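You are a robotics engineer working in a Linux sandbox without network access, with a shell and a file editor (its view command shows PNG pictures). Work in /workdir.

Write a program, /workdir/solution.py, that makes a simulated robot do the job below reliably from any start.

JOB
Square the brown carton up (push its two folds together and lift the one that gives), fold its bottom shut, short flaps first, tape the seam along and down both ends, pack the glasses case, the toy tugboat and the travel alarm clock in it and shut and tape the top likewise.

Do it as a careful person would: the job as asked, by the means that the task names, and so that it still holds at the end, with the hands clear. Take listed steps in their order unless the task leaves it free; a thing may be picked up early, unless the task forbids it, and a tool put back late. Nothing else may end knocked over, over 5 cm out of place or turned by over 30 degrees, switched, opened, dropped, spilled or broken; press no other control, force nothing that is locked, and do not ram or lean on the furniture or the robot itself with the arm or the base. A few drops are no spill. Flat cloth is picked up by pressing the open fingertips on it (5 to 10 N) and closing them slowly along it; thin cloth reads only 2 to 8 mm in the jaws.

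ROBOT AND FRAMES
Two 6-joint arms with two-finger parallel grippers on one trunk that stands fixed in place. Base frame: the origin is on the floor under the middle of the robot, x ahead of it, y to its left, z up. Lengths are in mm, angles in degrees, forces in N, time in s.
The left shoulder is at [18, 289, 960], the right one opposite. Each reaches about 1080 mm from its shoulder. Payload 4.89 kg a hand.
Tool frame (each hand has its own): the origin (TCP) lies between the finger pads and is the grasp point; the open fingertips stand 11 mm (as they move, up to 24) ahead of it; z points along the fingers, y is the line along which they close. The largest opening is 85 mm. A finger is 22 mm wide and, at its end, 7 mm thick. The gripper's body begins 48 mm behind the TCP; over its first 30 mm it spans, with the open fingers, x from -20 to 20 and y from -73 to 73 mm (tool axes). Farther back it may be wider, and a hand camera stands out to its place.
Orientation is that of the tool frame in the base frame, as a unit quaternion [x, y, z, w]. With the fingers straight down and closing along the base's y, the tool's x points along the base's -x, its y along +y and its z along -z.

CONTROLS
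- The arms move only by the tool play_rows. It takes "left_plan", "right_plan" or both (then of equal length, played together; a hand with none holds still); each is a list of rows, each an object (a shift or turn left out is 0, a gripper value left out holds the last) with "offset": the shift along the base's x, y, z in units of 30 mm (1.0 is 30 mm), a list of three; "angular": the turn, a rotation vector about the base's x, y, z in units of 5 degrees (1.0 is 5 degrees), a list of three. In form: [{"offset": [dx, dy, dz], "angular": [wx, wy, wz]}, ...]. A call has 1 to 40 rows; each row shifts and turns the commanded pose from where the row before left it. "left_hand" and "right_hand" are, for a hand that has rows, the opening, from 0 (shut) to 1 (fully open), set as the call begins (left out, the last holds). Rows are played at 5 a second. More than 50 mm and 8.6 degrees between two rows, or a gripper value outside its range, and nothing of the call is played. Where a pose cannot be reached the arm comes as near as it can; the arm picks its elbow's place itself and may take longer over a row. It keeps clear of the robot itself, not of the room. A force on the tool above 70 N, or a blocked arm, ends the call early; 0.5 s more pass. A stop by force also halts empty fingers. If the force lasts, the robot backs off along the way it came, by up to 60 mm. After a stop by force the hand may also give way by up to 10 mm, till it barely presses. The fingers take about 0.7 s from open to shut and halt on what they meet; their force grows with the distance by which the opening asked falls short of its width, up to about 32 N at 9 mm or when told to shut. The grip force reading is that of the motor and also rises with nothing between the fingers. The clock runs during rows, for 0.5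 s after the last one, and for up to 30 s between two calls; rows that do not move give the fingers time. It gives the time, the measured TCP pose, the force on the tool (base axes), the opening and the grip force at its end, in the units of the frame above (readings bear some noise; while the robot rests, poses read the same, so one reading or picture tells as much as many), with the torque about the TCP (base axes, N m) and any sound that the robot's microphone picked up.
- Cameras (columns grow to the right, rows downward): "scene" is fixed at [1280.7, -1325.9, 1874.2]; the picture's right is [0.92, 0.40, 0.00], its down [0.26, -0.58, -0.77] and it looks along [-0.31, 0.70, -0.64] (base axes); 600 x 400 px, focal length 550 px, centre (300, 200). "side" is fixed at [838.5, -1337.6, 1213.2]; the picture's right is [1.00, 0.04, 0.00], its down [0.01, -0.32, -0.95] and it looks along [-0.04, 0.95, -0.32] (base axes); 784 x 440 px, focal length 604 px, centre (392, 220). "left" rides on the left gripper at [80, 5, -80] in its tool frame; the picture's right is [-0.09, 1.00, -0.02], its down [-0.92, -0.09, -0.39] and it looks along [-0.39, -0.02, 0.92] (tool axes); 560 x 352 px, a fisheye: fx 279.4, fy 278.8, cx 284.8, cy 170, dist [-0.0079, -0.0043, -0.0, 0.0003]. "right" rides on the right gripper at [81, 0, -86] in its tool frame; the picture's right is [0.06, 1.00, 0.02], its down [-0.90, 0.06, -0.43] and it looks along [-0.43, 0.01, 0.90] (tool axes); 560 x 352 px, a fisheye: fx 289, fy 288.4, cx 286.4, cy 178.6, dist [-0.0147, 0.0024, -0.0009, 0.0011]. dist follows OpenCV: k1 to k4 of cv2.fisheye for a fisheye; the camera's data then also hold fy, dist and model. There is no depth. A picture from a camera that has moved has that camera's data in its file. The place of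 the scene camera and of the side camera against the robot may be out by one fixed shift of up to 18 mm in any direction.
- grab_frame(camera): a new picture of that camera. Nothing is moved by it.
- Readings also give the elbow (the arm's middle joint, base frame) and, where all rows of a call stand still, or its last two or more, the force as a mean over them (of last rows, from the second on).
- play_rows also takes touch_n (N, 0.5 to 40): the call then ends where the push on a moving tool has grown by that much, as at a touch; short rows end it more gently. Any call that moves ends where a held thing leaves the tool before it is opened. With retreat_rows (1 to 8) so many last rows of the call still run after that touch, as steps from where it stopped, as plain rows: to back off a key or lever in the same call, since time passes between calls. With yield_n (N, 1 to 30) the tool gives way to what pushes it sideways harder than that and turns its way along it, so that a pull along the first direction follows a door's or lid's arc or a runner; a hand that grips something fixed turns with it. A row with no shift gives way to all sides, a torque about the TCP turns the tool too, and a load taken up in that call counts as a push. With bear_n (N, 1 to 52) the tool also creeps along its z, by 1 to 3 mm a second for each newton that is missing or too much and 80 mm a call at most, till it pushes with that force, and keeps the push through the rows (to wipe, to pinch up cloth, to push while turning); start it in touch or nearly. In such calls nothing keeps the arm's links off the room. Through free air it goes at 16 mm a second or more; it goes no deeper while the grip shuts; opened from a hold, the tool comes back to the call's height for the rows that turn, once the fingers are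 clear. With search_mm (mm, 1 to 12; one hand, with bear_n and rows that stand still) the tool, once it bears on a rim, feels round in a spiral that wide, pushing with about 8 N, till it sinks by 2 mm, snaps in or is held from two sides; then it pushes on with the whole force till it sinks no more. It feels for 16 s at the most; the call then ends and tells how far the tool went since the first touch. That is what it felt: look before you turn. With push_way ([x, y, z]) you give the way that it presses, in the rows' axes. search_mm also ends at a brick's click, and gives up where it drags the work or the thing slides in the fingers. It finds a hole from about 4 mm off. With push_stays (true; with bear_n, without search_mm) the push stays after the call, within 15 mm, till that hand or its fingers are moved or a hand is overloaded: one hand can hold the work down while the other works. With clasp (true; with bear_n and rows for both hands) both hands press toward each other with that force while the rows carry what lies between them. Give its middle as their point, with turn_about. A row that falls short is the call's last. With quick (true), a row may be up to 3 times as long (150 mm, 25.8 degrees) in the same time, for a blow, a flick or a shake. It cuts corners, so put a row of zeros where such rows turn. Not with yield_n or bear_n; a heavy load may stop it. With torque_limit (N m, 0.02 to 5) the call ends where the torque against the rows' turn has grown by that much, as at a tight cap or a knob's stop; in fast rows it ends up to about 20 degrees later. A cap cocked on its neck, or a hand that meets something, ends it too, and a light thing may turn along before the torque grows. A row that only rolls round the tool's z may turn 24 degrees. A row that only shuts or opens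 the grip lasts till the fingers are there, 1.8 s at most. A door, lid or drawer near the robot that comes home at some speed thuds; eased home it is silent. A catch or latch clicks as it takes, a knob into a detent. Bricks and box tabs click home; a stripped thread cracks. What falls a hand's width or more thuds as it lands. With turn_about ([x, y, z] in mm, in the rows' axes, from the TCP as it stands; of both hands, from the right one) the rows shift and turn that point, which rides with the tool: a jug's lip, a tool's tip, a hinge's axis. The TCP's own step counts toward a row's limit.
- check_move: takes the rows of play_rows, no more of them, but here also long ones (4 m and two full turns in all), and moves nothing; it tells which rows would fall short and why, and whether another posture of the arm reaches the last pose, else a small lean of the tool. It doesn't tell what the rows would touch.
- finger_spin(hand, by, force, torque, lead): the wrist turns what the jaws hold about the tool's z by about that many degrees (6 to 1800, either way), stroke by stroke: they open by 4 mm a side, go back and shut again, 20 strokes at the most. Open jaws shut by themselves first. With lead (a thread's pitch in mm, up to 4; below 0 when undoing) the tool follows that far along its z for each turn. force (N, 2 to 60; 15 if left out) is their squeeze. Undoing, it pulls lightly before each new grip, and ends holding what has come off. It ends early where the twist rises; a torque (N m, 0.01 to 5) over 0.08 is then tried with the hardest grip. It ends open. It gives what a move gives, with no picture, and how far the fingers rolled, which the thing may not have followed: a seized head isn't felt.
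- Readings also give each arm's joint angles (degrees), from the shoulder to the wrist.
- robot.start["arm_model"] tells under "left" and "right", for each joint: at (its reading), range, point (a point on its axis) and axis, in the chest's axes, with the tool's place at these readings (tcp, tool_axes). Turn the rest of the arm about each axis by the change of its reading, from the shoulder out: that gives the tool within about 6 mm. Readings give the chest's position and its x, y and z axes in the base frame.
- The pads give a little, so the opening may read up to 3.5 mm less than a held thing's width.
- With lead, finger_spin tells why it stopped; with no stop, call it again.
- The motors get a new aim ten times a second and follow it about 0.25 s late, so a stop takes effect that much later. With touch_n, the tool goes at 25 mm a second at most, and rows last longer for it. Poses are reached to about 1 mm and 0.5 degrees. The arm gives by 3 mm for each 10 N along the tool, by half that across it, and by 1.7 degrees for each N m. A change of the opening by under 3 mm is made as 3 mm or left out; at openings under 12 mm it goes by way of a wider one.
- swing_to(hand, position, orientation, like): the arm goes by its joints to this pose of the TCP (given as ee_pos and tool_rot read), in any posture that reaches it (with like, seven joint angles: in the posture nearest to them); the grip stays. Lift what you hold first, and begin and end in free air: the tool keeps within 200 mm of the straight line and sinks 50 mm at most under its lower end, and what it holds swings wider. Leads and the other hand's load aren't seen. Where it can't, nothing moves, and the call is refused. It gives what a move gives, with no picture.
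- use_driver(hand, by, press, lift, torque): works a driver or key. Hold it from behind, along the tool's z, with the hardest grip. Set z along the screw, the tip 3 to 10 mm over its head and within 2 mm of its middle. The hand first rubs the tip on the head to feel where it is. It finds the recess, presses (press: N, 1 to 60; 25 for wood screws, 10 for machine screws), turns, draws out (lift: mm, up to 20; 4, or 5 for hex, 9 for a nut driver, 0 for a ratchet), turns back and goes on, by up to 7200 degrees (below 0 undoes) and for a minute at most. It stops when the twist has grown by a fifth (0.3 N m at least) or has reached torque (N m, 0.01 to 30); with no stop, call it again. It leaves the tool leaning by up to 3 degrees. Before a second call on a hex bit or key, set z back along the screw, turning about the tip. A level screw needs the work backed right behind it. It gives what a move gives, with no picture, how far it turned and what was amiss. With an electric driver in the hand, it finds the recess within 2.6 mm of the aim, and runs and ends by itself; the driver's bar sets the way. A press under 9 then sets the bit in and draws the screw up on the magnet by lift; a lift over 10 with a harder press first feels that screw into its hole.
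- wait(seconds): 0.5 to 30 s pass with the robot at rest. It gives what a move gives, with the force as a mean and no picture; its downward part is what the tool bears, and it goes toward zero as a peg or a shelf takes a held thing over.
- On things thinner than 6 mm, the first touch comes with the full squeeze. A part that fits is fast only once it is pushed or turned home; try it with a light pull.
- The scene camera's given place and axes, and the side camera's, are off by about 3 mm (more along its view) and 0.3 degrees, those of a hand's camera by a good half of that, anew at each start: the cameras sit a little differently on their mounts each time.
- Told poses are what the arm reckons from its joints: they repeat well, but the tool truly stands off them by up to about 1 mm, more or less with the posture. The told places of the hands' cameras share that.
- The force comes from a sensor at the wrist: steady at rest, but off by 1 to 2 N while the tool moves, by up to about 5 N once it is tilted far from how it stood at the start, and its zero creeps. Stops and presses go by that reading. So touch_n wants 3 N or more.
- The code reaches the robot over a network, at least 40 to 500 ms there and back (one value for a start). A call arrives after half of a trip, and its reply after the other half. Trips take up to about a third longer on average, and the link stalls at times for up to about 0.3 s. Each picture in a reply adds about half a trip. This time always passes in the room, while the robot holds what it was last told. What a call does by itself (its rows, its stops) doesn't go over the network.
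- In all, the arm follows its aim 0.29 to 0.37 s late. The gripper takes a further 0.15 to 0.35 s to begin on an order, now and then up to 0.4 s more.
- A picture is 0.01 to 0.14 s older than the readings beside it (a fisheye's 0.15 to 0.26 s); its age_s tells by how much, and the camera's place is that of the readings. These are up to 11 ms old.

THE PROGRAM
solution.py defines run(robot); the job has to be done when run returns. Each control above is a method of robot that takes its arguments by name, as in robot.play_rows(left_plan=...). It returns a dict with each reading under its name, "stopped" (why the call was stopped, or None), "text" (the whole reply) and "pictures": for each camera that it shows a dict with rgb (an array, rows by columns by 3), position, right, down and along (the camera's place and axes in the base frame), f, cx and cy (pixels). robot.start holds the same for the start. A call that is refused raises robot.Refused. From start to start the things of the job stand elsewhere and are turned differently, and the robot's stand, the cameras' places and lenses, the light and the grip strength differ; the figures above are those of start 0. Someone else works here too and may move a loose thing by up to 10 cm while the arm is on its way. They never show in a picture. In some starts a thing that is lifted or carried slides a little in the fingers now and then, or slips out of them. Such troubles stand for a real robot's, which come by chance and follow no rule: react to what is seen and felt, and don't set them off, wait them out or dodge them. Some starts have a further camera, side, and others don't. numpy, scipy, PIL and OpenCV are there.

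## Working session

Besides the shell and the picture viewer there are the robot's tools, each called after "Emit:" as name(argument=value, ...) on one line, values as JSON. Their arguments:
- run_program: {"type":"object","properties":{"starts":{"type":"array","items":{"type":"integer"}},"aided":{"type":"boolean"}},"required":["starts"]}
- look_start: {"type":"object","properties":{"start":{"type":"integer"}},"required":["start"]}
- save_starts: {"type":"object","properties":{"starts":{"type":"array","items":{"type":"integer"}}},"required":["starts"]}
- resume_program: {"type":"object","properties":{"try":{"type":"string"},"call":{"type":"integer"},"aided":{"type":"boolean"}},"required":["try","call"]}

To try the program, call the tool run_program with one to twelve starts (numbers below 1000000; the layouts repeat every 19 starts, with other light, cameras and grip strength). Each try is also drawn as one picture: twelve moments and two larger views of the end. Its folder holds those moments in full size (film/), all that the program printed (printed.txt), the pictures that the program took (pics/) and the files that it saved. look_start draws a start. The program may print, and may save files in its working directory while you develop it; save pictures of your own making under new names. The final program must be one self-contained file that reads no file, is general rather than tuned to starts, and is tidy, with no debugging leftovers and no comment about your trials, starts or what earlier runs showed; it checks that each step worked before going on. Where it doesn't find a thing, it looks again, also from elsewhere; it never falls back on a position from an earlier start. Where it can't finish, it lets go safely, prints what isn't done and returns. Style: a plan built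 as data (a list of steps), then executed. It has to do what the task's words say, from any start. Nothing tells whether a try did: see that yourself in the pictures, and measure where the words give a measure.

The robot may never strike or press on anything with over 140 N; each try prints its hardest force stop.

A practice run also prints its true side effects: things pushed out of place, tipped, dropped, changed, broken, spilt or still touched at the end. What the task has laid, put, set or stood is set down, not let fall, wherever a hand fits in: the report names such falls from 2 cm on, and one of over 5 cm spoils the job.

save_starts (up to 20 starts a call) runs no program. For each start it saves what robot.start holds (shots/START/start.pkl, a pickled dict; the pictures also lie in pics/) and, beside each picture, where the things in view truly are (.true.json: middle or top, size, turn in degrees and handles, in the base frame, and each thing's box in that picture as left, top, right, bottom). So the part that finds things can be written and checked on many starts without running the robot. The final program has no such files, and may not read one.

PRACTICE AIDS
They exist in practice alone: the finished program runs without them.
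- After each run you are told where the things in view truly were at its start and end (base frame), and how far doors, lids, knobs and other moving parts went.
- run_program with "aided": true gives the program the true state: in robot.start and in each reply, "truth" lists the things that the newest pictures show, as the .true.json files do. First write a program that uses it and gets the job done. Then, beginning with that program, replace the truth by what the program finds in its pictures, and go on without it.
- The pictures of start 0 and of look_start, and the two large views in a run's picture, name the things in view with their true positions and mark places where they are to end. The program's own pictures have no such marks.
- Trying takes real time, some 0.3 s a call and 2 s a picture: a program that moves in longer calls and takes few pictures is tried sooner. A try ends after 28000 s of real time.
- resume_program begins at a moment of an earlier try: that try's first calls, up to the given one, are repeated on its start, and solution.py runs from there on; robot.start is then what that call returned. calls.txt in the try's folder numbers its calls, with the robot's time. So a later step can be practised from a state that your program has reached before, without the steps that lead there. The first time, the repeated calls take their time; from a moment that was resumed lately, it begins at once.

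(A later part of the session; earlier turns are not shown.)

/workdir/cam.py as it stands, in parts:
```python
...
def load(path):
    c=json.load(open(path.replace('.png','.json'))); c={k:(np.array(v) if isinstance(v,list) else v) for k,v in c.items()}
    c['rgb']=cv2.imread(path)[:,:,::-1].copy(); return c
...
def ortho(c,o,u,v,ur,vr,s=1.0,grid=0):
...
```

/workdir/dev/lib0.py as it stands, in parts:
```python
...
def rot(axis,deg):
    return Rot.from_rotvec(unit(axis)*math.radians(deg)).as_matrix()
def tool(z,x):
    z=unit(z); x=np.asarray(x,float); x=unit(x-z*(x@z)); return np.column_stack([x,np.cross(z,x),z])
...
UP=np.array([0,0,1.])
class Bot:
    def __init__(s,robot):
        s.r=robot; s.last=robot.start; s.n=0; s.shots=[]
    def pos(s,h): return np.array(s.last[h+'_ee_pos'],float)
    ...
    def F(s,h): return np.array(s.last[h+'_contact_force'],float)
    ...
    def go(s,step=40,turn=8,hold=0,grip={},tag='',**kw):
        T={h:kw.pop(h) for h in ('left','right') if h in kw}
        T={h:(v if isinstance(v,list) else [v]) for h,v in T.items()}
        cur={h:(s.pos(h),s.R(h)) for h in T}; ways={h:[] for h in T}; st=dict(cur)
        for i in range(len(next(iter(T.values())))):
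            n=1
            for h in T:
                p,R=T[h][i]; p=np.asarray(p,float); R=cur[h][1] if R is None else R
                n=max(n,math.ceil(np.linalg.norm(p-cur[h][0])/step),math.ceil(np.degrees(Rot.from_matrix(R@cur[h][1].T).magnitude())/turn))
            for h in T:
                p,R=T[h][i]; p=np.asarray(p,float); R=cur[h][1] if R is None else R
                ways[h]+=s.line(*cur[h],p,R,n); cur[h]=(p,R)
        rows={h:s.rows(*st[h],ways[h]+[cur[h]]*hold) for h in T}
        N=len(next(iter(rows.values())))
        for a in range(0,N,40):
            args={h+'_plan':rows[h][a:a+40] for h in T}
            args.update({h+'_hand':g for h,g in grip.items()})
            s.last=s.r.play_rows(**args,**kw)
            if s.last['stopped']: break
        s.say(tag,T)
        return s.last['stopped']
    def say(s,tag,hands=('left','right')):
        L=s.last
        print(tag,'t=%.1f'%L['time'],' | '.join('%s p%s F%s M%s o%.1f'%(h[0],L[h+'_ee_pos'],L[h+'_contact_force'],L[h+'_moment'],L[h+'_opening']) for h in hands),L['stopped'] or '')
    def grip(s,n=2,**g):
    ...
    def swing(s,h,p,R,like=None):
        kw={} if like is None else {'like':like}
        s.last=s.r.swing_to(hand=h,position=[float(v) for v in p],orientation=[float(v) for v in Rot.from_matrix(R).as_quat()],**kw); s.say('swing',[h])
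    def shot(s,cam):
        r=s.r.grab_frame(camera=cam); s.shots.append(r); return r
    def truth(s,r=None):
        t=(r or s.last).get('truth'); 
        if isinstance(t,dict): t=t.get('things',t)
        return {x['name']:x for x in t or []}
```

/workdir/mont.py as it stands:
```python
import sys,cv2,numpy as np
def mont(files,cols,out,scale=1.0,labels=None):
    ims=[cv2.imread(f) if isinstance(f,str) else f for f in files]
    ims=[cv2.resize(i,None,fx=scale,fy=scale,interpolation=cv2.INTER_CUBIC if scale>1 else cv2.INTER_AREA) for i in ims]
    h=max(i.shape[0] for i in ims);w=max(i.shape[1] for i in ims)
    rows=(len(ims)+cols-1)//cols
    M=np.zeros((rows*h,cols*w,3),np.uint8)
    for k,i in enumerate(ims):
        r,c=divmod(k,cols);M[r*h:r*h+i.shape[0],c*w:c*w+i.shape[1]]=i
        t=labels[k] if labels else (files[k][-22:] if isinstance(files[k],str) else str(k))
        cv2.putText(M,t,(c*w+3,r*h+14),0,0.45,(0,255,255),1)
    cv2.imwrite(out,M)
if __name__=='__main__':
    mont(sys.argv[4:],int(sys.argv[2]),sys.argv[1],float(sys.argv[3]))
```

View /workdir/tmp/a.png

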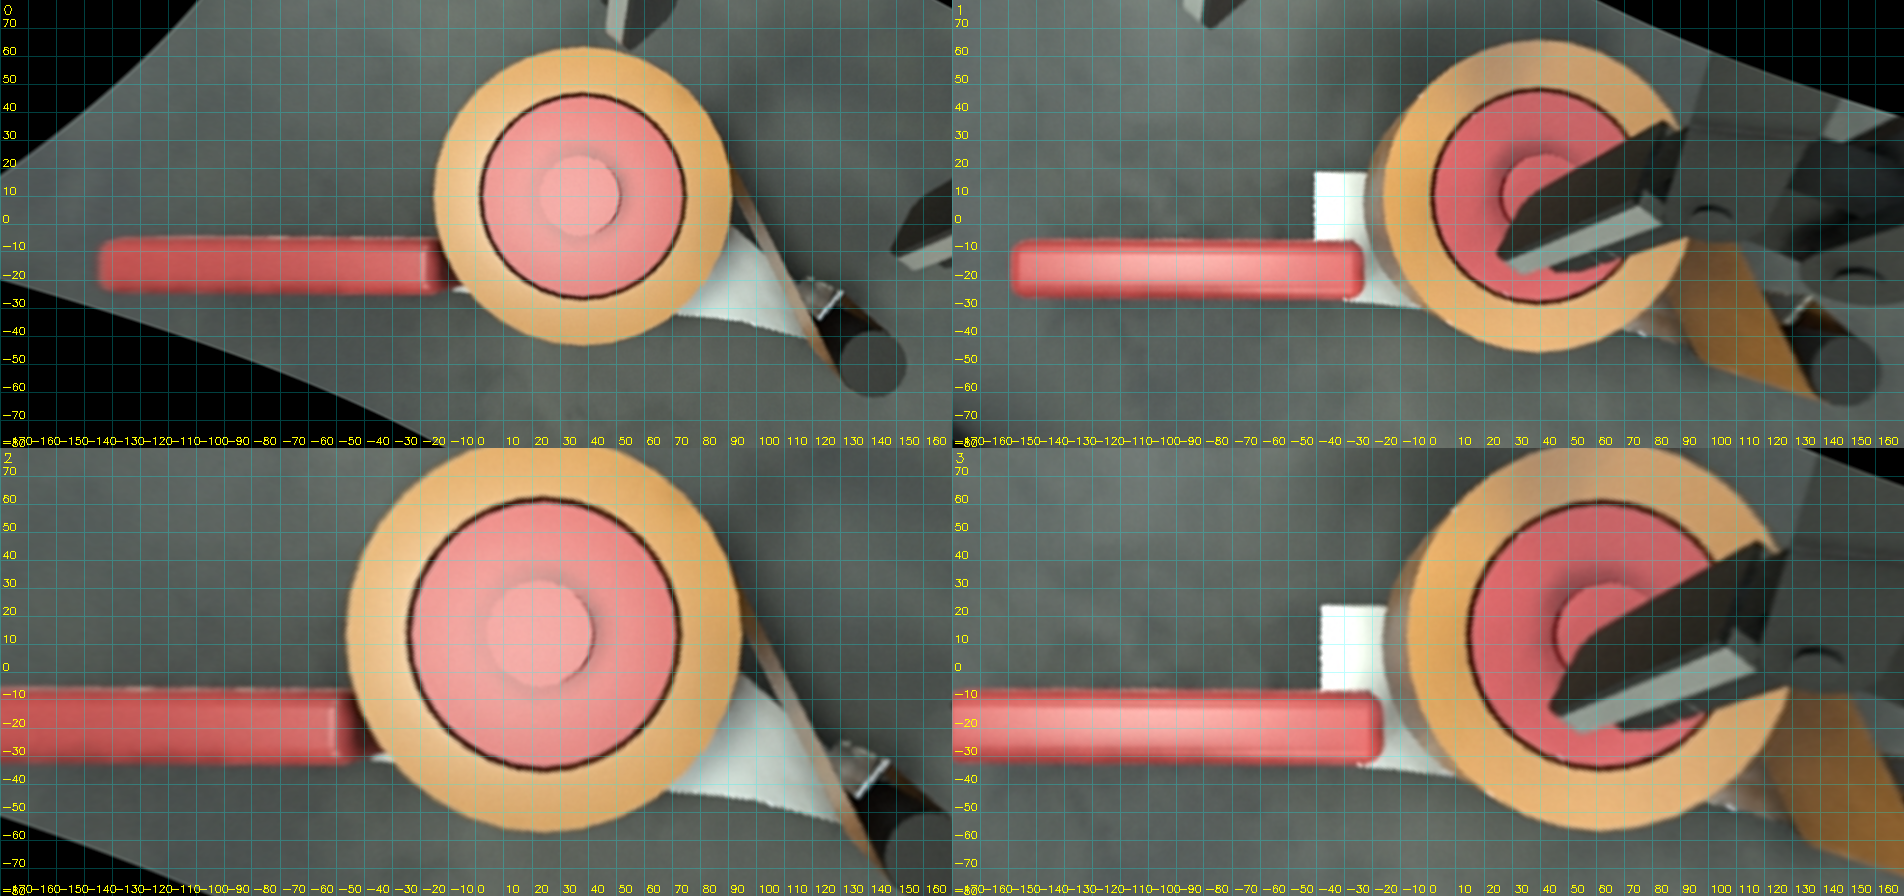

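View /workdir/tmp/b.png

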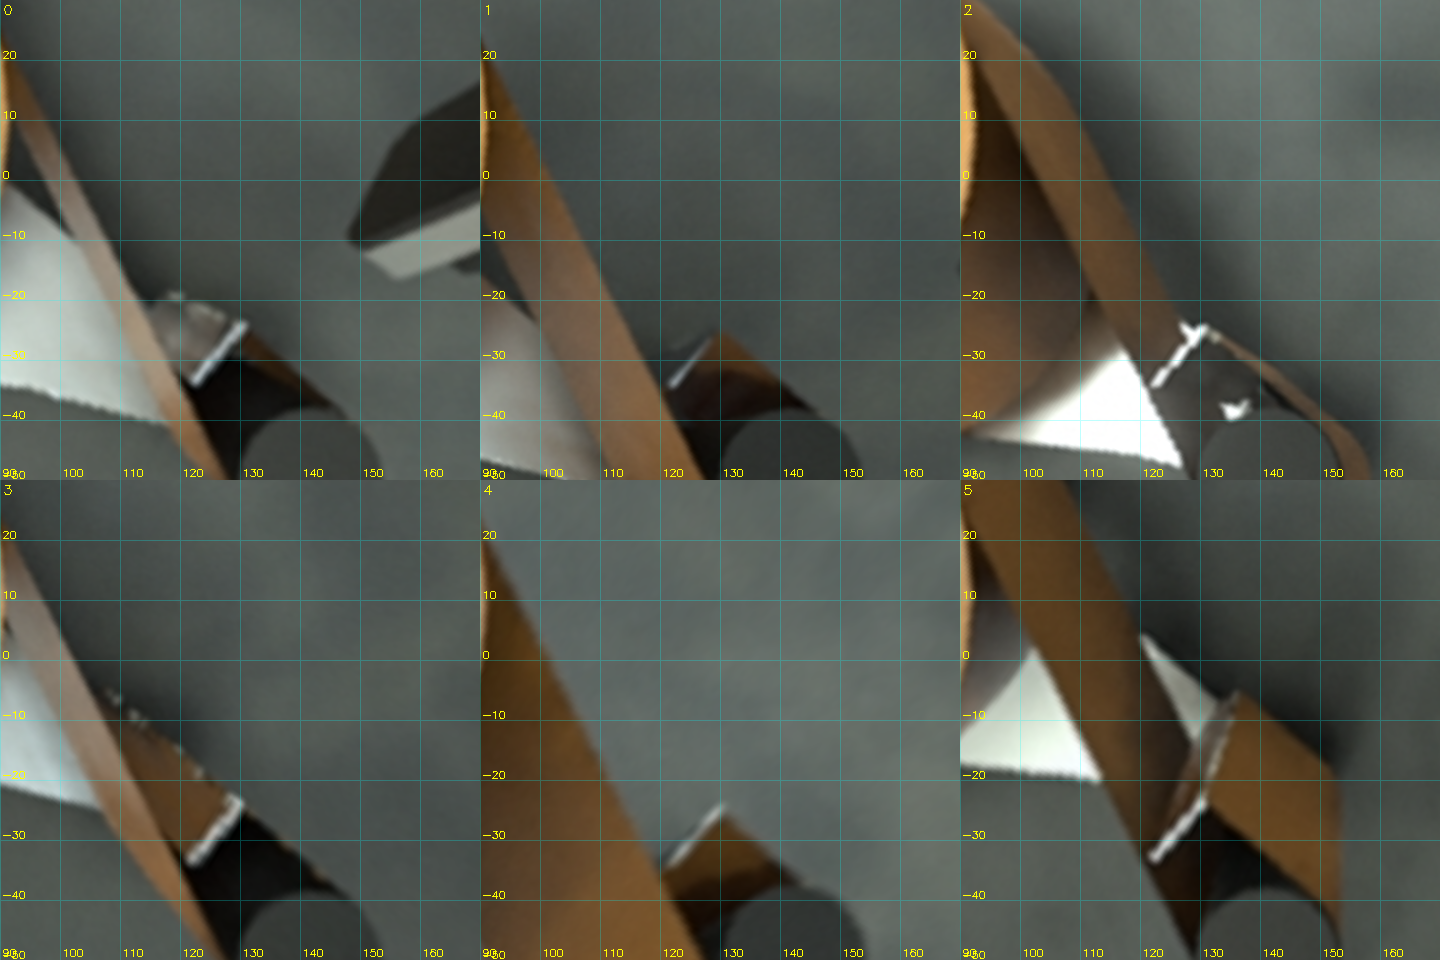

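```bash
cd /workdir
python3 -c "
from cam import *
from mont import mont
import pickle
ims=[]
for s,cam,c,yaw in [(1,'scene',[782,-193,724],-75),(1,'right',[782,-193,724],-75)]:
    a=np.radians(yaw);u=np.array([np.cos(a),np.sin(a),0]);v=np.array([-u[1],u[0],0])
    d=pickle.load(open(f'shots/{s}/start.pkl','rb'))
    ims.append(ortho(d['pictures'][cam],c,u,v,(-130,280),(-140,140),2.3,20))
mont(ims,2,'tmp/a.png')
"
cat > dev/e2.py <<'E'
def brief(b,r=None):
    T=b.truth(r)
    print('   ',' '.join('%s=%.0f'%(''.join(w[0] for w in n.split()[2:]),t['now']) for n,t in T.items() if 'now' in t), {k:T['brown carton'][k] for k in ('centre','yaw','tilt')} if 'brown carton' in T else '')
def run(robot):
    b=Bot(robot); T=b.truth()
    g=T['brown carton']; c=np.array(g['centre']); a=math.radians(g['yaw']); u=np.array([math.cos(a),math.sin(a),0]); v=np.cross(UP,u)
    z0=716; c[2]=z0
    def P(a,z,w=0): return c+u*a+v*w+UP*z
    RL=tool(-UP,-u); RR=tool(-UP,u)
    b.go(left=(P(-135,150),RL),right=(P(285,150),RR),grip={'left':0.6,'right':0.6})
    b.go(left=(P(-135,40),RL),right=(P(285,40),RR))
    b.go(left=(P(-135,5),RL),touch_n=4,step=5)
    b.go(right=(P(285,5),RR),touch_n=4,step=5)
    zl=b.pos('left')[2]-z0+2.5; zr=b.pos('right')[2]-z0+2.5
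    b.go(left=(P(-135,zl),RL),right=(P(285,zr),RR),hold=2)
    b.go(left=(P(-124,zl),RL),right=(P(274,zr),RR),hold=2)
    brief(b,b.shot('scene'))
    for k in range(8):
        b.last=robot.play_rows(right_plan=[{'offset':list(-u*2/30)},{},{}]); b.say('push'); brief(b,b.shot('scene'))
        if abs(b.F('right')@u)>20: break
    for k in range(6):
        b.last=robot.play_rows(right_plan=[{'offset':list((UP*4-u*0.7)/30)},{},{}]); b.say('lift'); brief(b,b.shot('scene'))
    b.shot('right');b.shot('left')
E
cat dev/lib0.py dev/e2.py > solution.py
```

```text
(no output)
```

View /workdir/tmp/a.png

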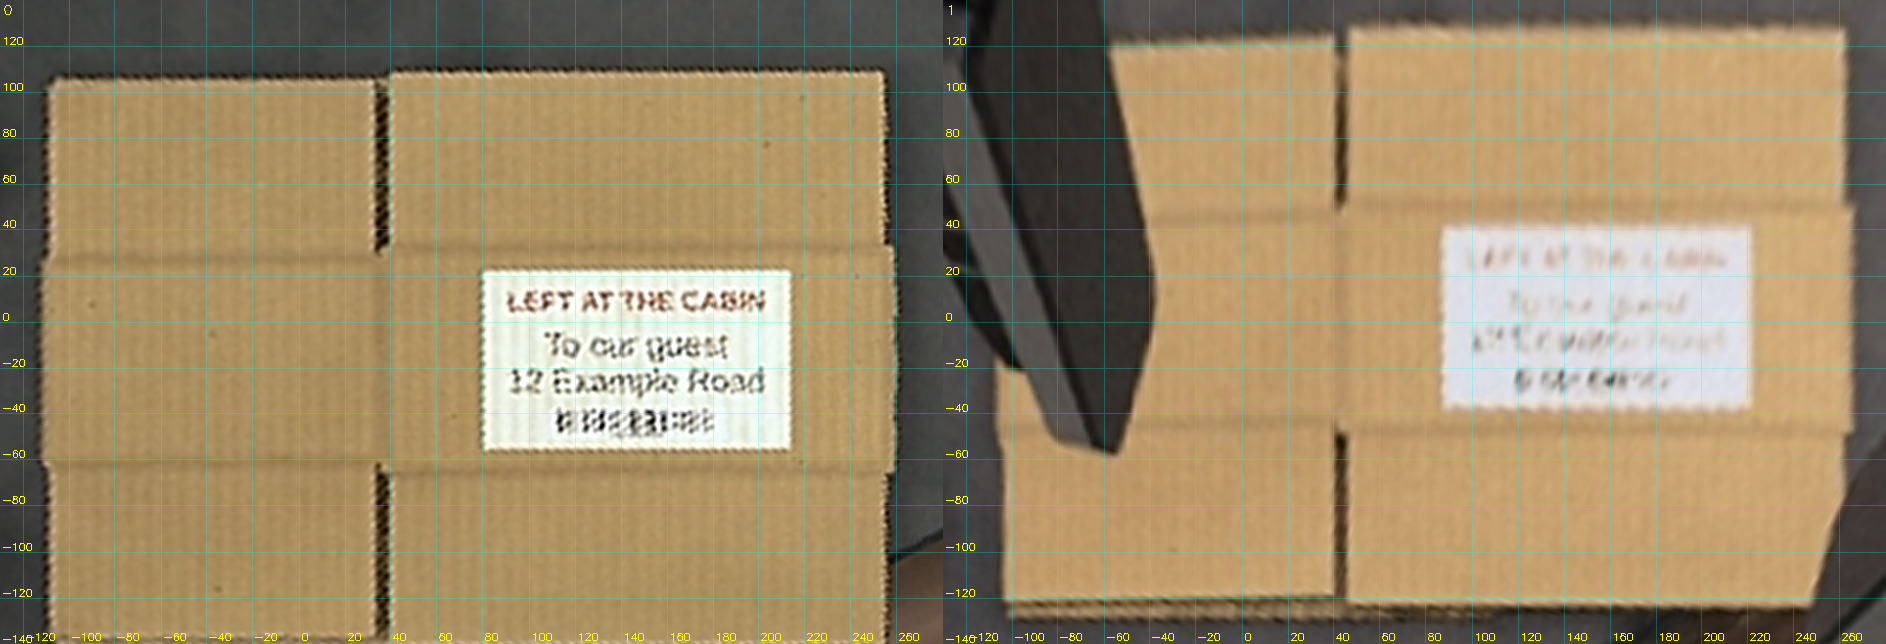

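Emit:
run_program(starts=[4], aided=true)

```text
start 4: the program ran to its end; ended at 31 s after 37 calls; force stops 0; side effects: lp carton is still touched; lp carton right is still touched; lp carton left is still touched; picture: runs/003_start4/film.png
truly, at the start (base frame, mm): brown carton middle [577.0, -6.0, 718.0], turned -94.0 degrees; glasses case middle [895.0, 138.0, 732.0], turned -50.0 degrees; brown carton inside top [535.0, -3.0, 794.0], turned -94.0 degrees; toy tugboat middle [861.0, 45.0, 738.0], turned 64.0 degrees; travel alarm clock middle [800.0, 132.0, 743.0], turned -133.0 degrees; leaflet middle [807.0, -292.0, 848.0], turned -126.0 degrees; brown carton back top flap middle [652.0, -161.0, 727.0], turned to 0.0 degrees (shut 90.0, open 0.0); brown carton back wall middle [566.0, -155.0, 727.0], turned to 178.0 degrees (shut 90.0, open 0.0); brown carton back bottom flap middle [480.0, -149.0, 727.0], turned to 0.0 degrees (shut 90.0, open 0.0); brown carton front top flap middle [663.0, -12.0, 718.0], turned to 0.0 degrees (shut 90.0, open 0.0); red tape gun middle [358.0, -361.0, 745.0], turned -52.0 degrees; brown carton left top flap middle [661.0, 23.0, 724.0], turned to 0.0 degrees (shut 90.0, open 0.0); brown carton left wall middle [579.0, 29.0, 724.0], turned to 2.0 degrees (shut 90.0, open 0.0); brown carton front bottom flap middle [490.0, 0.0, 718.0], turned to 0.0 degrees (shut 90.0, open 0.0)
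truly, at the end (base frame, mm): brown carton middle [576.0, 4.0, 724.0], turned -94.0 degrees; glasses case middle [895.0, 138.0, 732.0], turned -50.0 degrees; brown carton inside top [534.0, 11.0, 801.0], turned -94.0 degrees; toy tugboat middle [861.0, 45.0, 738.0], turned 64.0 degrees; travel alarm clock middle [800.0, 132.0, 743.0], turned -133.0 degrees; brown carton left wall middle [579.0, 39.0, 729.0], turned to 2.0 degrees (shut 90.0, open 0.0); brown carton right wall middle [564.0, -181.0, 739.0], turned to 2.0 degrees (shut 90.0, open 0.0); brown carton left top flap middle [661.0, 33.0, 729.0], turned to 0.0 degrees (shut 90.0, open 0.0); brown carton left bottom flap middle [496.0, 45.0, 729.0], turned to 0.0 degrees (shut 90.0, open 0.0); brown carton right top flap middle [646.0, -186.0, 739.0], turned to -0.0 degrees (shut 90.0, open 0.0); brown carton right bottom flap middle [481.0, -175.0, 739.0], turned to -0.0 degrees (shut 90.0, open 0.0); brown carton back wall middle [566.0, -145.0, 743.0], turned to 178.0 degrees (shut 90.0, open 0.0); brown carton front top flap middle [662.0, -2.0, 724.0], turned to 0.0 degrees (shut 90.0, open 0.0); brown carton back top flap middle [652.0, -151.0, 743.0], turned to 0.0 degrees (shut 90.0, open 0.0); brown carton front bottom flap middle [490.0, 9.0, 724.0], turned to 0.0 degrees (shut 90.0, open 0.0); brown carton back bottom flap middle [480.0, -139.0, 743.0], turned to 0.0 degrees (shut 90.0, open 0.0)
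truly, parts that move: brown carton back top flap turns from 90 (shut) to 0 (open) degrees: 0 at the start, 0 to 0 on the way, 0 at the end; brown carton back wall turns from 90 (shut) to 0 (open) degrees: 178 at the start, 178 to 178 on the way, 178 at the end; brown carton back bottom flap turns from 90 (shut) to 0 (open) degrees: 0 at the start, 0 to 0 on the way, 0 at the end; brown carton front top flap turns from 90 (shut) to 0 (open) degrees: 0 at the start, 0 to 0 on the way, 0 at the end; brown carton left top flap turns from 90 (shut) to 0 (open) degrees: 0 at the start, 0 to 0 on the way, 0 at the end; brown carton left wall turns from 90 (shut) to 0 (open) degrees: 2 at the start, 2 to 2 on the way, 2 at the end; brown carton front bottom flap turns from 90 (shut) to 0 (open) degrees: 0 at the start, 0 to 0 on the way, 0 at the end; brown carton left bottom flap turns from 90 (shut) to 0 (open) degrees: 0 at the start, 0 to 0 on the way, 0 at the end
btf=0 ftf=0 bbf=0 fbf=0 {'centre': [576.0, -1.0, 718.0], 'yaw': -94.0, 'tilt': 0}
push t=19.3 l p[585.5, 120.4, 739.4] F[0.5, 9.4, 0.3] M[0.23, -0.05, 0.03] o51.1 | r p[559.1, -270.2, 739.8] F[-1.3, -11.3, 0.9] M[-0.06, -0.05, 0.05] o51.1 
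    lw=2 ltf=0 lbf=0 bw=178 btf=0 ftf=0 bbf=0 fbf=0 {'centre': [576.0, 0.0, 718.0], 'yaw': -94.0, 'tilt': 0}
push t=20.8 l p[585.7, 121.0, 740.0] F[1.1, 12.0, 1.3] M[0.27, -0.01, -0.02] o51.1 | r p[558.8, -269.2, 739.7] F[-1.0, -14.7, 2.3] M[-0.11, 0.03, 0.04] o51.1 
    lw=2 ltf=0 lbf=0 bw=178 btf=0 ftf=0 bbf=0 fbf=0 {'centre': [576.0, 1.0, 718.0], 'yaw': -94.0, 'tilt': 0}
push t=22.2 l p[585.8, 122.2, 739.6] F[1.2, 14.9, 0.8] M[0.34, 0.02, -0.06] o51.1 | r p[558.7, -268.2, 739.9] F[-1.2, -16.6, 0.6] M[-0.21, -0.11, 0.0] o51.1 
    lw=2 ltf=0 lbf=0 bw=178 btf=0 ftf=0 bbf=0 fbf=0 {'centre': [576.0, 2.0, 718.0], 'yaw': -94.0, 'tilt': 0}
lift t=23.6 l p[585.8, 122.5, 739.7] F[0.8, 15.6, 1.1] M[0.38, -0.03, -0.05] o51.1 | r p[559.0, -267.6, 743.3] F[-1.4, -16.2, -0.9] M[-0.25, -0.06, 0.02] o51.1 
    lw=2 ltf=0 lbf=0 bw=178 ftf=0 btf=0 bbf=0 fbf=0 {'centre': [576.0, 2.0, 719.0], 'yaw': -94.0, 'tilt': 1}
lift t=25.1 l p[585.9, 122.6, 739.7] F[0.9, 17.0, 1.0] M[0.37, -0.02, -0.09] o51.1 | r p[558.6, -267.2, 747.6] F[-1.0, -18.0, -0.7] M[-0.31, 0.02, 0.01] o51.1 
    lw=2 ltf=0 lbf=0 bw=178 ftf=0 btf=0 bbf=0 fbf=0 {'centre': [576.0, 3.0, 720.0], 'yaw': -94.0, 'tilt': 1}
lift t=26.5 l p[585.9, 123.0, 739.7] F[1.1, 17.9, 1.4] M[0.4, 0.01, -0.08] o51.1 | r p[558.8, -266.7, 750.8] F[-1.1, -18.1, -0.3] M[-0.31, -0.06, 0.01] o51.1 
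    lw=2 ltf=0 lbf=0 bw=178 ftf=0 btf=0 bbf=0 fbf=0 {'centre': [576.0, 3.0, 721.0], 'yaw': -94.0, 'tilt': 2}
lift t=27.9 l p[586.0, 123.1, 739.7] F[1.0, 18.1, 1.2] M[0.42, -0.05, -0.06] o51.1 | r p[559.2, -266.5, 754.8] F[-1.3, -19.0, -0.2] M[-0.35, -0.02, 0.03] o51.1 
    lw=2 ltf=0 lbf=0 bw=178 ftf=0 btf=0 bbf=0 fbf=0 {'centre': [576.0, 3.0, 722.0], 'yaw': -94.0, 'tilt': 2}
lift t=29.3 l p[586.0, 123.4, 739.8] F[1.3, 19.2, 1.3] M[0.43, -0.02, -0.06] o51.1 | r p[559.1, -266.1, 759.4] F[-1.4, -19.6, 0.4] M[-0.38, -0.05, 0.03] o51.1 
    lw=2 ltf=0 lbf=0 bw=178 ftf=0 btf=0 bbf=0 fbf=0 {'centre': [576.0, 3.0, 723.0], 'yaw': -94.0, 'tilt': 3}
lift t=30.8 l p[586.0, 123.5, 739.8] F[1.2, 19.6, 1.1] M[0.44, -0.06, -0.09] o51.1 | r p[558.3, -265.6, 763.4] F[-1.6, -20.7, 0.2] M[-0.38, -0.12, -0.01] o51.1 
    lw=2 ltf=0 lbf=0 bw=178 ftf=0 btf=0 fbf=0 bbf=0 {'centre': [576.0, 4.0, 724.0], 'yaw': -94.0, 'tilt': 4}
```

```bash
cd /workdir; python3 - <<'E'
s=open('dev/e2.py').read()
i=s.index("    b.go(left=(P(-124")
s=s[:i]+'''    b.go(left=(P(-120,zl),RL),right=(P(270,zr),RR),hold=2)
    brief(b,b.shot('scene'))
    for k in range(16):
        b.last=robot.play_rows(right_plan=[{'offset':list(-u*2/30)},{},{}],left_plan=[{'offset':list(u*2/30)},{},{}]); b.say('push'); brief(b,b.shot('scene'))
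        if abs(b.F('right')@u)>52: break
'''
open('dev/e2.py','w').write(s)
E
cat dev/lib0.py dev/e2.py > solution.py
```

```text
(no output)
```

Emit:
run_program(starts=[4], aided=true)

```text
start 4: the program ran to its end; ended at 24 s after 25 calls; force stops 0; side effects: lp carton is still touched; lp carton right is still touched; lp carton back is still touched; lp carton left is still touched; picture: runs/004_start4/film.png
truly, at the start (base frame, mm): brown carton middle [577.0, -6.0, 718.0], turned -94.0 degrees; glasses case middle [895.0, 138.0, 732.0], turned -50.0 degrees; brown carton inside top [535.0, -3.0, 794.0], turned -94.0 degrees; toy tugboat middle [861.0, 45.0, 738.0], turned 64.0 degrees; travel alarm clock middle [800.0, 132.0, 743.0], turned -133.0 degrees; leaflet middle [807.0, -292.0, 848.0], turned -126.0 degrees; brown carton back top flap middle [652.0, -161.0, 727.0], turned to 0.0 degrees (shut 90.0, open 0.0); brown carton back wall middle [566.0, -155.0, 727.0], turned to 178.0 degrees (shut 90.0, open 0.0); brown carton back bottom flap middle [480.0, -149.0, 727.0], turned to 0.0 degrees (shut 90.0, open 0.0); brown carton front top flap middle [663.0, -12.0, 718.0], turned to 0.0 degrees (shut 90.0, open 0.0); red tape gun middle [358.0, -361.0, 745.0], turned -52.0 degrees; brown carton left top flap middle [661.0, 23.0, 724.0], turned to 0.0 degrees (shut 90.0, open 0.0); brown carton left wall middle [579.0, 29.0, 724.0], turned to 2.0 degrees (shut 90.0, open 0.0); brown carton front bottom flap middle [490.0, 0.0, 718.0], turned to 0.0 degrees (shut 90.0, open 0.0)
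truly, at the end (base frame, mm): brown carton middle [578.0, -6.0, 718.0], turned -94.0 degrees; glasses case middle [895.0, 138.0, 732.0], turned -50.0 degrees; brown carton inside top [536.0, -3.0, 794.0], turned -94.0 degrees; toy tugboat middle [861.0, 45.0, 738.0], turned 64.0 degrees; travel alarm clock middle [800.0, 132.0, 743.0], turned -133.0 degrees; brown carton left wall middle [580.0, 29.0, 724.0], turned to 2.0 degrees (shut 90.0, open 0.0); brown carton right wall middle [565.0, -190.0, 720.0], turned to 2.0 degrees (shut 90.0, open 0.0); brown carton left top flap middle [662.0, 24.0, 724.0], turned to 0.0 degrees (shut 90.0, open 0.0); brown carton left bottom flap middle [498.0, 35.0, 724.0], turned to 0.0 degrees (shut 90.0, open 0.0); brown carton right top flap middle [647.0, -196.0, 720.0], turned to -0.0 degrees (shut 90.0, open 0.0); brown carton right bottom flap middle [482.0, -184.0, 720.0], turned to -0.0 degrees (shut 90.0, open 0.0); brown carton back wall middle [567.0, -155.0, 727.0], turned to 178.0 degrees (shut 90.0, open 0.0); brown carton back top flap middle [653.0, -161.0, 727.0], turned to 0.0 degrees (shut 90.0, open 0.0); brown carton back bottom flap middle [481.0, -149.0, 727.0], turned to 0.0 degrees (shut 90.0, open 0.0); brown carton front top flap middle [664.0, -12.0, 718.0], turned to 0.0 degrees (shut 90.0, open 0.0); brown carton front bottom flap middle [491.0, 0.0, 718.0], turned to 0.0 degrees (shut 90.0, open 0.0)
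truly, parts that move: brown carton back top flap turns from 90 (shut) to 0 (open) degrees: 0 at the start, 0 to 0 on the way, 0 at the end; brown carton back wall turns from 90 (shut) to 0 (open) degrees: 178 at the start, 178 to 178 on the way, 178 at the end; brown carton back bottom flap turns from 90 (shut) to 0 (open) degrees: 0 at the start, 0 to 0 on the way, 0 at the end; brown carton front top flap turns from 90 (shut) to 0 (open) degrees: 0 at the start, 0 to 0 on the way, 0 at the end; brown carton left top flap turns from 90 (shut) to 0 (open) degrees: 0 at the start, 0 to 0 on the way, 0 at the end; brown carton left wall turns from 90 (shut) to 0 (open) degrees: 2 at the start, 2 to 2 on the way, 2 at the end; brown carton front bottom flap turns from 90 (shut) to 0 (open) degrees: 0 at the start, 0 to 0 on the way, 0 at the end; brown carton left bottom flap turns from 90 (shut) to 0 (open) degrees: 0 at the start, 0 to 0 on the way, 0 at the end
8 btf=0 bbf=0 fbf=0 ftf=0 {'centre': [576.0, -6.0, 718.0], 'yaw': -94.0, 'tilt': 0}
push t=12.2 l p[584.8, 114.7, 739.0] F[0.0, 8.0, 0.9] M[0.13, 0.07, -0.17] o51.7 | r p[558.8, -275.9, 739.8] F[-0.9, -8.7, 0.3] M[-0.09, -0.06, 0.1] o51.1 
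    lw=2 ltf=0 lbf=0 bw=178 btf=0 bbf=0 ftf=0 fbf=0 {'centre': [577.0, -6.0, 718.0], 'yaw': -94.0, 'tilt': 0}
push t=13.6 l p[585.0, 114.4, 739.1] F[0.2, 15.0, 1.6] M[0.26, -0.01, -0.2] o51.7 | r p[558.9, -275.9, 739.9] F[-0.8, -14.1, 0.5] M[-0.21, 0.06, 0.1] o51.1 
    lw=2 ltf=0 lbf=0 bw=178 btf=0 bbf=0 ftf=0 fbf=0 {'centre': [577.0, -6.0, 718.0], 'yaw': -94.0, 'tilt': 0}
push t=15.0 l p[585.0, 114.3, 739.1] F[1.1, 19.5, 1.8] M[0.31, -0.08, -0.23] o51.7 | r p[558.7, -275.8, 739.9] F[-1.0, -20.1, 0.7] M[-0.28, 0.05, 0.11] o51.1 
    lw=2 ltf=0 lbf=0 bw=178 btf=0 bbf=0 ftf=0 fbf=0 {'centre': [577.0, -6.0, 718.0], 'yaw': -94.0, 'tilt': 0}
push t=16.5 l p[585.3, 114.4, 739.2] F[0.8, 26.3, 1.9] M[0.44, -0.12, -0.27] o51.7 | r p[558.9, -275.4, 740.0] F[-2.0, -27.1, 1.3] M[-0.35, -0.09, 0.11] o51.1 
    lw=2 ltf=0 lbf=0 bw=178 btf=0 bbf=0 ftf=0 fbf=0 {'centre': [577.0, -6.0, 718.0], 'yaw': -94.0, 'tilt': 0}
push t=17.9 l p[585.5, 114.4, 739.2] F[0.7, 32.9, 2.8] M[0.56, -0.17, -0.32] o51.7 | r p[558.4, -275.3, 740.0] F[-2.0, -33.8, 0.6] M[-0.46, -0.06, 0.11] o51.1 
    lw=2 ltf=0 lbf=0 bw=178 btf=0 bbf=0 ftf=0 fbf=0 {'centre': [577.0, -6.0, 718.0], 'yaw': -94.0, 'tilt': 0}
push t=19.3 l p[585.4, 114.3, 739.3] F[2.2, 38.9, 2.2] M[0.73, -0.15, -0.31] o51.7 | r p[558.8, -275.2, 740.0] F[-2.6, -38.0, 1.6] M[-0.47, 0.0, 0.17] o51.1 
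    lw=2 ltf=0 lbf=0 bw=178 btf=0 bbf=0 ftf=0 fbf=0 {'centre': [577.0, -5.0, 718.0], 'yaw': -94.0, 'tilt': 0}
push t=20.8 l p[585.7, 113.9, 739.6] F[1.0, 44.8, 4.1] M[0.81, -0.06, -0.35] o51.7 | r p[558.9, -275.2, 740.0] F[-2.9, -44.0, 0.2] M[-0.58, -0.14, 0.2] o51.1 
    lw=2 ltf=0 lbf=0 bw=178 btf=0 bbf=0 ftf=0 fbf=0 {'centre': [577.0, -6.0, 718.0], 'yaw': -94.0, 'tilt': 0}
push t=22.2 l p[585.8, 113.7, 739.6] F[2.9, 50.7, 4.4] M[0.96, 0.16, -0.38] o51.7 | r p[558.9, -275.2, 740.1] F[-2.7, -49.6, 3.6] M[-0.63, 0.13, 0.18] o51.1 
    lw=2 ltf=0 lbf=0 bw=178 btf=0 bbf=0 ftf=0 fbf=0 {'centre': [577.0, -6.0, 718.0], 'yaw': -94.0, 'tilt': 0}
push t=23.6 l p[585.9, 113.5, 739.7] F[3.7, 56.8, 4.1] M[1.11, -0.01, -0.43] o51.7 | r p[558.9, -275.1, 740.1] F[-4.5, -56.3, 4.3] M[-0.74, 0.13, 0.21] o51.1 
    lw=2 ltf=0 lbf=0 bw=178 btf=0 bbf=0 ftf=0 fbf=0 {'centre': [578.0, -6.0, 718.0], 'yaw': -94.0, 'tilt': 0}
```

```bash
cd /workdir; cat $(ls -d runs/* | tail -1)/printed.txt | tail -n 36 | head -24
```

```text
 t=3.1 l p[587.3, 128.4, 866.7] F[0.5, -0.1, -0.5] M[0.03, 0.08, 0.0] o51.1 | r p[557.1, -291.6, 866.5] F[-0.5, 0.1, 0.2] M[-0.02, -0.07, 0.01] o51.1 
 t=4.4 l p[585.9, 128.5, 756.0] F[0.2, -0.3, -0.1] M[0.07, 0.06, 0.02] o51.1 | r p[557.7, -289.9, 755.8] F[-0.1, -0.4, 0.8] M[0.06, 0.0, 0.01] o51.1 
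 t=6.3 l p[587.0, 128.5, 736.5] F[0.3, -0.2, 1.2] M[0.08, 0.0, -0.02] o51.1 stopped in row 7 (left hand): the force on the tool changed by as much as was asked; the commanded pose now lies on the row's line, as far along as the tool got
 t=8.2 r p[557.6, -289.3, 736.6] F[0.3, -0.2, 1.1] M[-0.02, 0.01, 0.0] o51.1 stopped in row 7 (right hand): the force on the tool changed by as much as was asked; the commanded pose now lies on the row's line, as far along as the tool got
 t=9.5 l p[586.7, 128.6, 738.4] F[0.0, -0.1, -0.1] M[0.05, 0.01, 0.0] o51.1 | r p[556.6, -290.5, 738.6] F[0.0, 0.3, -0.1] M[-0.05, 0.01, 0.0] o51.1 
 t=10.8 l p[584.4, 114.4, 739.0] F[0.1, 3.0, 0.0] M[0.05, 0.0, -0.1] o51.1 | r p[558.3, -276.4, 739.7] F[-0.1, -3.1, 0.0] M[0.0, 0.0, 0.05] o51.1 
    lw=2 lbf=0 ltf=0 bw=178 btf=0 bbf=0 fbf=0 ftf=0 {'centre': [576.0, -6.0, 718.0], 'yaw': -94.0, 'tilt': 0}
push t=12.2 l p[584.8, 114.7, 739.0] F[0.0, 8.0, 0.9] M[0.13, 0.07, -0.17] o51.7 | r p[558.8, -275.9, 739.8] F[-0.9, -8.7, 0.3] M[-0.09, -0.06, 0.1] o51.1 
    lw=2 ltf=0 lbf=0 bw=178 btf=0 bbf=0 ftf=0 fbf=0 {'centre': [577.0, -6.0, 718.0], 'yaw': -94.0, 'tilt': 0}
push t=13.6 l p[585.0, 114.4, 739.1] F[0.2, 15.0, 1.6] M[0.26, -0.01, -0.2] o51.7 | r p[558.9, -275.9, 739.9] F[-0.8, -14.1, 0.5] M[-0.21, 0.06, 0.1] o51.1 
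    lw=2 ltf=0 lbf=0 bw=178 btf=0 bbf=0 ftf=0 fbf=0 {'centre': [577.0, -6.0, 718.0], 'yaw': -94.0, 'tilt': 0}
push t=15.0 l p[585.0, 114.3, 739.1] F[1.1, 19.5, 1.8] M[0.31, -0.08, -0.23] o51.7 | r p[558.7, -275.8, 739.9] F[-1.0, -20.1, 0.7] M[-0.28, 0.05, 0.11] o51.1 
    lw=2 ltf=0 lbf=0 bw=178 btf=0 bbf=0 ftf=0 fbf=0 {'centre': [577.0, -6.0, 718.0], 'yaw': -94.0, 'tilt': 0}
push t=16.5 l p[585.3, 114.4, 739.2] F[0.8, 26.3, 1.9] M[0.44, -0.12, -0.27] o51.7 | r p[558.9, -275.4, 740.0] F[-2.0, -27.1, 1.3] M[-0.35, -0.09, 0.11] o51.1 
    lw=2 ltf=0 lbf=0 bw=178 btf=0 bbf=0 ftf=0 fbf=0 {'centre': [577.0, -6.0, 718.0], 'yaw': -94.0, 'tilt': 0}
push t=17.9 l p[585.5, 114.4, 739.2] F[0.7, 32.9, 2.8] M[0.56, -0.17, -0.32] o51.7 | r p[558.4, -275.3, 740.0] F[-2.0, -33.8, 0.6] M[-0.46, -0.06, 0.11] o51.1 
    lw=2 ltf=0 lbf=0 bw=178 btf=0 bbf=0 ftf=0 fbf=0 {'centre': [577.0, -6.0, 718.0], 'yaw': -94.0, 'tilt': 0}
push t=19.3 l p[585.4, 114.3, 739.3] F[2.2, 38.9, 2.2] M[0.73, -0.15, -0.31] o51.7 | r p[558.8, -275.2, 740.0] F[-2.6, -38.0, 1.6] M[-0.47, 0.0, 0.17] o51.1 
    lw=2 ltf=0 lbf=0 bw=178 btf=0 bbf=0 ftf=0 fbf=0 {'centre': [577.0, -5.0, 718.0], 'yaw': -94.0, 'tilt': 0}
push t=20.8 l p[585.7, 113.9, 739.6] F[1.0, 44.8, 4.1] M[0.81, -0.06, -0.35] o51.7 | r p[558.9, -275.2, 740.0] F[-2.9, -44.0, 0.2] M[-0.58, -0.14, 0.2] o51.1 
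    lw=2 ltf=0 lbf=0 bw=178 btf=0 bbf=0 ftf=0 fbf=0 {'centre': [577.0, -6.0, 718.0], 'yaw': -94.0, 'tilt': 0}
push t=22.2 l p[585.8, 113.7, 739.6] F[2.9, 50.7, 4.4] M[0.96, 0.16, -0.38] o51.7 | r p[558.9, -275.2, 740.1] F[-2.7, -49.6, 3.6] M[-0.63, 0.13, 0.18] o51.1 
    lw=2 ltf=0 lbf=0 bw=178 btf=0 bbf=0 ftf=0 fbf=0 {'centre': [577.0, -6.0, 718.0], 'yaw': -94.0, 'tilt': 0}
push t=23.6 l p[585.9, 113.5, 739.7] F[3.7, 56.8, 4.1] M[1.11, -0.01, -0.43] o51.7 | r p[558.9, -275.1, 740.1] F[-4.5, -56.3, 4.3] M[-0.74, 0.13, 0.21] o51.1 
```

```bash
cd /workdir; python3 - <<'E'
s=open('dev/lib0.py').read()
s=s.replace("s.n=0; s.shots=[]","s.n=0; s.shots=[]; s.cmd={h:(s.pos(h),s.R(h)) for h in ('left','right')}; s.quiet=False")
s=s.replace("cur={h:(s.pos(h),s.R(h)) for h in T}","cur={h:s.cmd[h] for h in T}")
s=s.replace("        s.say(tag,T)\n","        for h in T: s.cmd[h]=(s.pos(h),s.R(h)) if s.last['stopped'] else cur[h]\n        if tag or not s.quiet: s.say(tag,T)\n")
s=s.replace("L['stopped'] or '')","(L['stopped'] or '')[:70])")
s=s.replace("**kw); s.say('swing',[h])","**kw); s.cmd[h]=(s.pos(h),s.R(h)); s.say('swing',[h])")
s+='''
    def by(s,**kw):
        for h in ('left','right'):
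            if h in kw: kw[h]=(s.cmd[h][0]+kw[h],None)
        return s.go(**kw)
def brief(b,cam='scene',tag=''):
    T=b.truth(b.shot(cam))
    print('   ',tag,' '.join('%s=%.0f'%(''.join(w[0] for w in n.split()[2:]),t['now']) for n,t in sorted(T.items()) if 'now' in t), [T['brown carton'][k] for k in ('centre','yaw','tilt')] if 'brown carton' in T else '')
    return T
'''
open('dev/lib0.py','w').write(s)
E
cat > dev/e3.py <<'E'
def run(robot):
    b=Bot(robot); T=b.truth(); b.quiet=True
    z0=716
    for tl,hl,tr,hr,F,who in [(0,1,0,1,40,'right'),(0,1,0,1,40,'left'),(12,3.5,25,8.7,30,'right'),(12,3.5,25,8.7,30,'left'),(12,3.5,25,8.7,48,'right')]:
        g=T['brown carton']; c=np.array(g['centre']); a=math.radians(g['yaw']); u=np.array([math.cos(a),math.sin(a),0]); v=np.cross(UP,u); c[2]=z0
        def P(a,z,w=0): return c+u*a+v*w+UP*z
        RL=rot(v,-tl)@tool(-UP,-u); RR=rot(v,tr)@tool(-UP,u)
        tip=np.array([-11,0,21.])
        def L(a,z): return (P(a,z)-RL@tip,RL)
        def R(a,z): return (P(a,z)-RR@tip,RR)
        b.go(left=L(-125,60),right=R(275,60),grip={'left':0.6,'right':0.6})
        b.go(left=L(-125,hl+0.5),right=R(275,hr+0.5),step=10,hold=2,tag='down')
        b.go(left=L(-110,hl+0.5),right=R(260,hr+0.5),step=5,hold=2)
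        for k in range(5):
            f=-b.F('right')@u
            if f>F-3: break
            d=min(6,(F-f)/3.2)
            b.by(left=u*d,right=-u*d,hold=2,step=2)
        b.say('pushed')
        T=brief(b,tag=str((tl,hl,tr,hr,F,who)))
        for k in range(2):
            b.by(**{who:UP*8+(-u if who=='right' else u)*0.7},step=2,hold=2,tag='lift'); T=brief(b)
        if T['brown carton left wall']['now']>4: break
        b.by(**{who:-UP*16},step=4)
        b.go(left=L(-130,hl+1),right=R(280,hr+1),step=5)
        b.go(left=L(-130,60),right=R(280,60))
        T=brief(b)
E
cat dev/lib0.py dev/e3.py > solution.py
```

```text
(no output)
```

Emit:
run_program(starts=[4], aided=true)

```text
start 4: the program ran to its end; ended at 21 s after 13 calls; force stops 1, the hardest at 72 N; side effects: lp carton right is still touched; lp carton back is still touched; lp carton left is still touched; picture: runs/005_start4/film.png
truly, at the start (base frame, mm): brown carton middle [577.0, -6.0, 718.0], turned -94.0 degrees; glasses case middle [895.0, 138.0, 732.0], turned -50.0 degrees; brown carton inside top [535.0, -3.0, 794.0], turned -94.0 degrees; toy tugboat middle [861.0, 45.0, 738.0], turned 64.0 degrees; travel alarm clock middle [800.0, 132.0, 743.0], turned -133.0 degrees; leaflet middle [807.0, -292.0, 848.0], turned -126.0 degrees; brown carton back top flap middle [652.0, -161.0, 727.0], turned to 0.0 degrees (shut 90.0, open 0.0); brown carton back wall middle [566.0, -155.0, 727.0], turned to 178.0 degrees (shut 90.0, open 0.0); brown carton back bottom flap middle [480.0, -149.0, 727.0], turned to 0.0 degrees (shut 90.0, open 0.0); brown carton front top flap middle [663.0, -12.0, 718.0], turned to 0.0 degrees (shut 90.0, open 0.0); red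 tape gun middle [358.0, -361.0, 745.0], turned -52.0 degrees; brown carton left top flap middle [661.0, 23.0, 724.0], turned to 0.0 degrees (shut 90.0, open 0.0); brown carton left wall middle [579.0, 29.0, 724.0], turned to 2.0 degrees (shut 90.0, open 0.0); brown carton front bottom flap middle [490.0, 0.0, 718.0], turned to 0.0 degrees (shut 90.0, open 0.0)
truly, at the end (base frame, mm): brown carton middle [579.0, -5.0, 718.0], turned -94.0 degrees; glasses case middle [895.0, 138.0, 732.0], turned -50.0 degrees; brown carton inside top [537.0, -2.0, 794.0], turned -94.0 degrees; toy tugboat middle [861.0, 45.0, 738.0], turned 64.0 degrees; travel alarm clock middle [800.0, 132.0, 743.0], turned -133.0 degrees; brown carton left wall middle [581.0, 31.0, 732.0], turned to 8.1 degrees (shut 90.0, open 0.0); brown carton right wall middle [565.0, -189.0, 728.0], turned to 8.1 degrees (shut 90.0, open 0.0); brown carton left top flap middle [664.0, 25.0, 732.0], turned to 0.0 degrees (shut 90.0, open 0.0); brown carton left bottom flap middle [499.0, 37.0, 732.0], turned to 0.0 degrees (shut 90.0, open 0.0); brown carton right top flap middle [647.0, -195.0, 728.0], turned to -0.0 degrees (shut 90.0, open 0.0); brown carton back wall middle [568.0, -153.0, 743.0], turned to 171.9 degrees (shut 90.0, open 0.0); brown carton right bottom flap middle [483.0, -183.0, 728.0], turned to -0.0 degrees (shut 90.0, open 0.0); brown carton back top flap middle [654.0, -159.0, 743.0], turned to 0.0 degrees (shut 90.0, open 0.0); brown carton front top flap middle [665.0, -11.0, 718.0], turned to 0.0 degrees (shut 90.0, open 0.0); brown carton back bottom flap middle [482.0, -147.0, 743.0], turned to 0.0 degrees (shut 90.0, open 0.0); brown carton front bottom flap middle [493.0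, 1.0, 718.0], turned to 0.0 degrees (shut 90.0, open 0.0)
truly, parts that move: brown carton back top flap turns from 90 (shut) to 0 (open) degrees: 0 at the start, 0 to 0 on the way, 0 at the end; brown carton back wall turns from 90 (shut) to 0 (open) degrees: 178 at the start, 171.9 to 178 on the way, 171.9 at the end; brown carton back bottom flap turns from 90 (shut) to 0 (open) degrees: 0 at the start, 0 to 0 on the way, 0 at the end; brown carton front top flap turns from 90 (shut) to 0 (open) degrees: 0 at the start, 0 to 0 on the way, 0 at the end; brown carton left top flap turns from 90 (shut) to 0 (open) degrees: 0 at the start, 0 to 0 on the way, 0 at the end; brown carton left wall turns from 90 (shut) to 0 (open) degrees: 2 at the start, 2 to 8.1 on the way, 8.1 at the end; brown carton front bottom flap turns from 90 (shut) to 0 (open) degrees: 0 at the start, 0 to 0 on the way, 0 at the end; brown carton left bottom flap turns from 90 (shut) to 0 (open) degrees: 0 at the start, 0 to 0 on the way, 0 at the end
down t=5.4 l p[586.6, 129.8, 738.6] F[0.7, 0.0, -0.3] M[0.03, 0.1, 0.02] o51.1 | r p[557.6, -291.0, 738.0] F[-0.1, 0.1, 0.4] M[-0.01, 0.0, 0.01] o51.1 
pushed t=16.5 l p[587.5, 113.8, 739.2] F[1.4, 20.5, 1.3] M[0.43, -0.04, -0.1] o51.1 | r p[560.0, -274.3, 738.6] F[-1.4, -21.1, 0.2] M[-0.22, -0.08, 0.07] o51.1 
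    (0, 1, 0, 1, 40, 'right') bbf=0 btf=0 bw=178 fbf=0 ftf=0 lbf=0 ltf=0 lw=2 [[579.0, -5.0, 718.0], -94.0, 0]
lift t=18.7 r p[559.6, -273.6, 745.8] F[-1.4, -21.2, -0.5] M[-0.27, -0.11, 0.04] o51.1 
     bbf=0 btf=0 bw=175 fbf=0 ftf=0 lbf=0 ltf=0 lw=5 [[579.0, -5.0, 718.0], -94.0, 0]
lift t=20.9 r p[560.3, -273.0, 754.5] F[-1.6, -22.1, 0.5] M[-0.32, 0.03, 0.06] o51.1 
     bbf=0 btf=0 bw=172 fbf=0 ftf=0 lbf=0 ltf=0 lw=8 rbf=-0 [[579.0, -5.0, 718.0], -94.0, 0]
```

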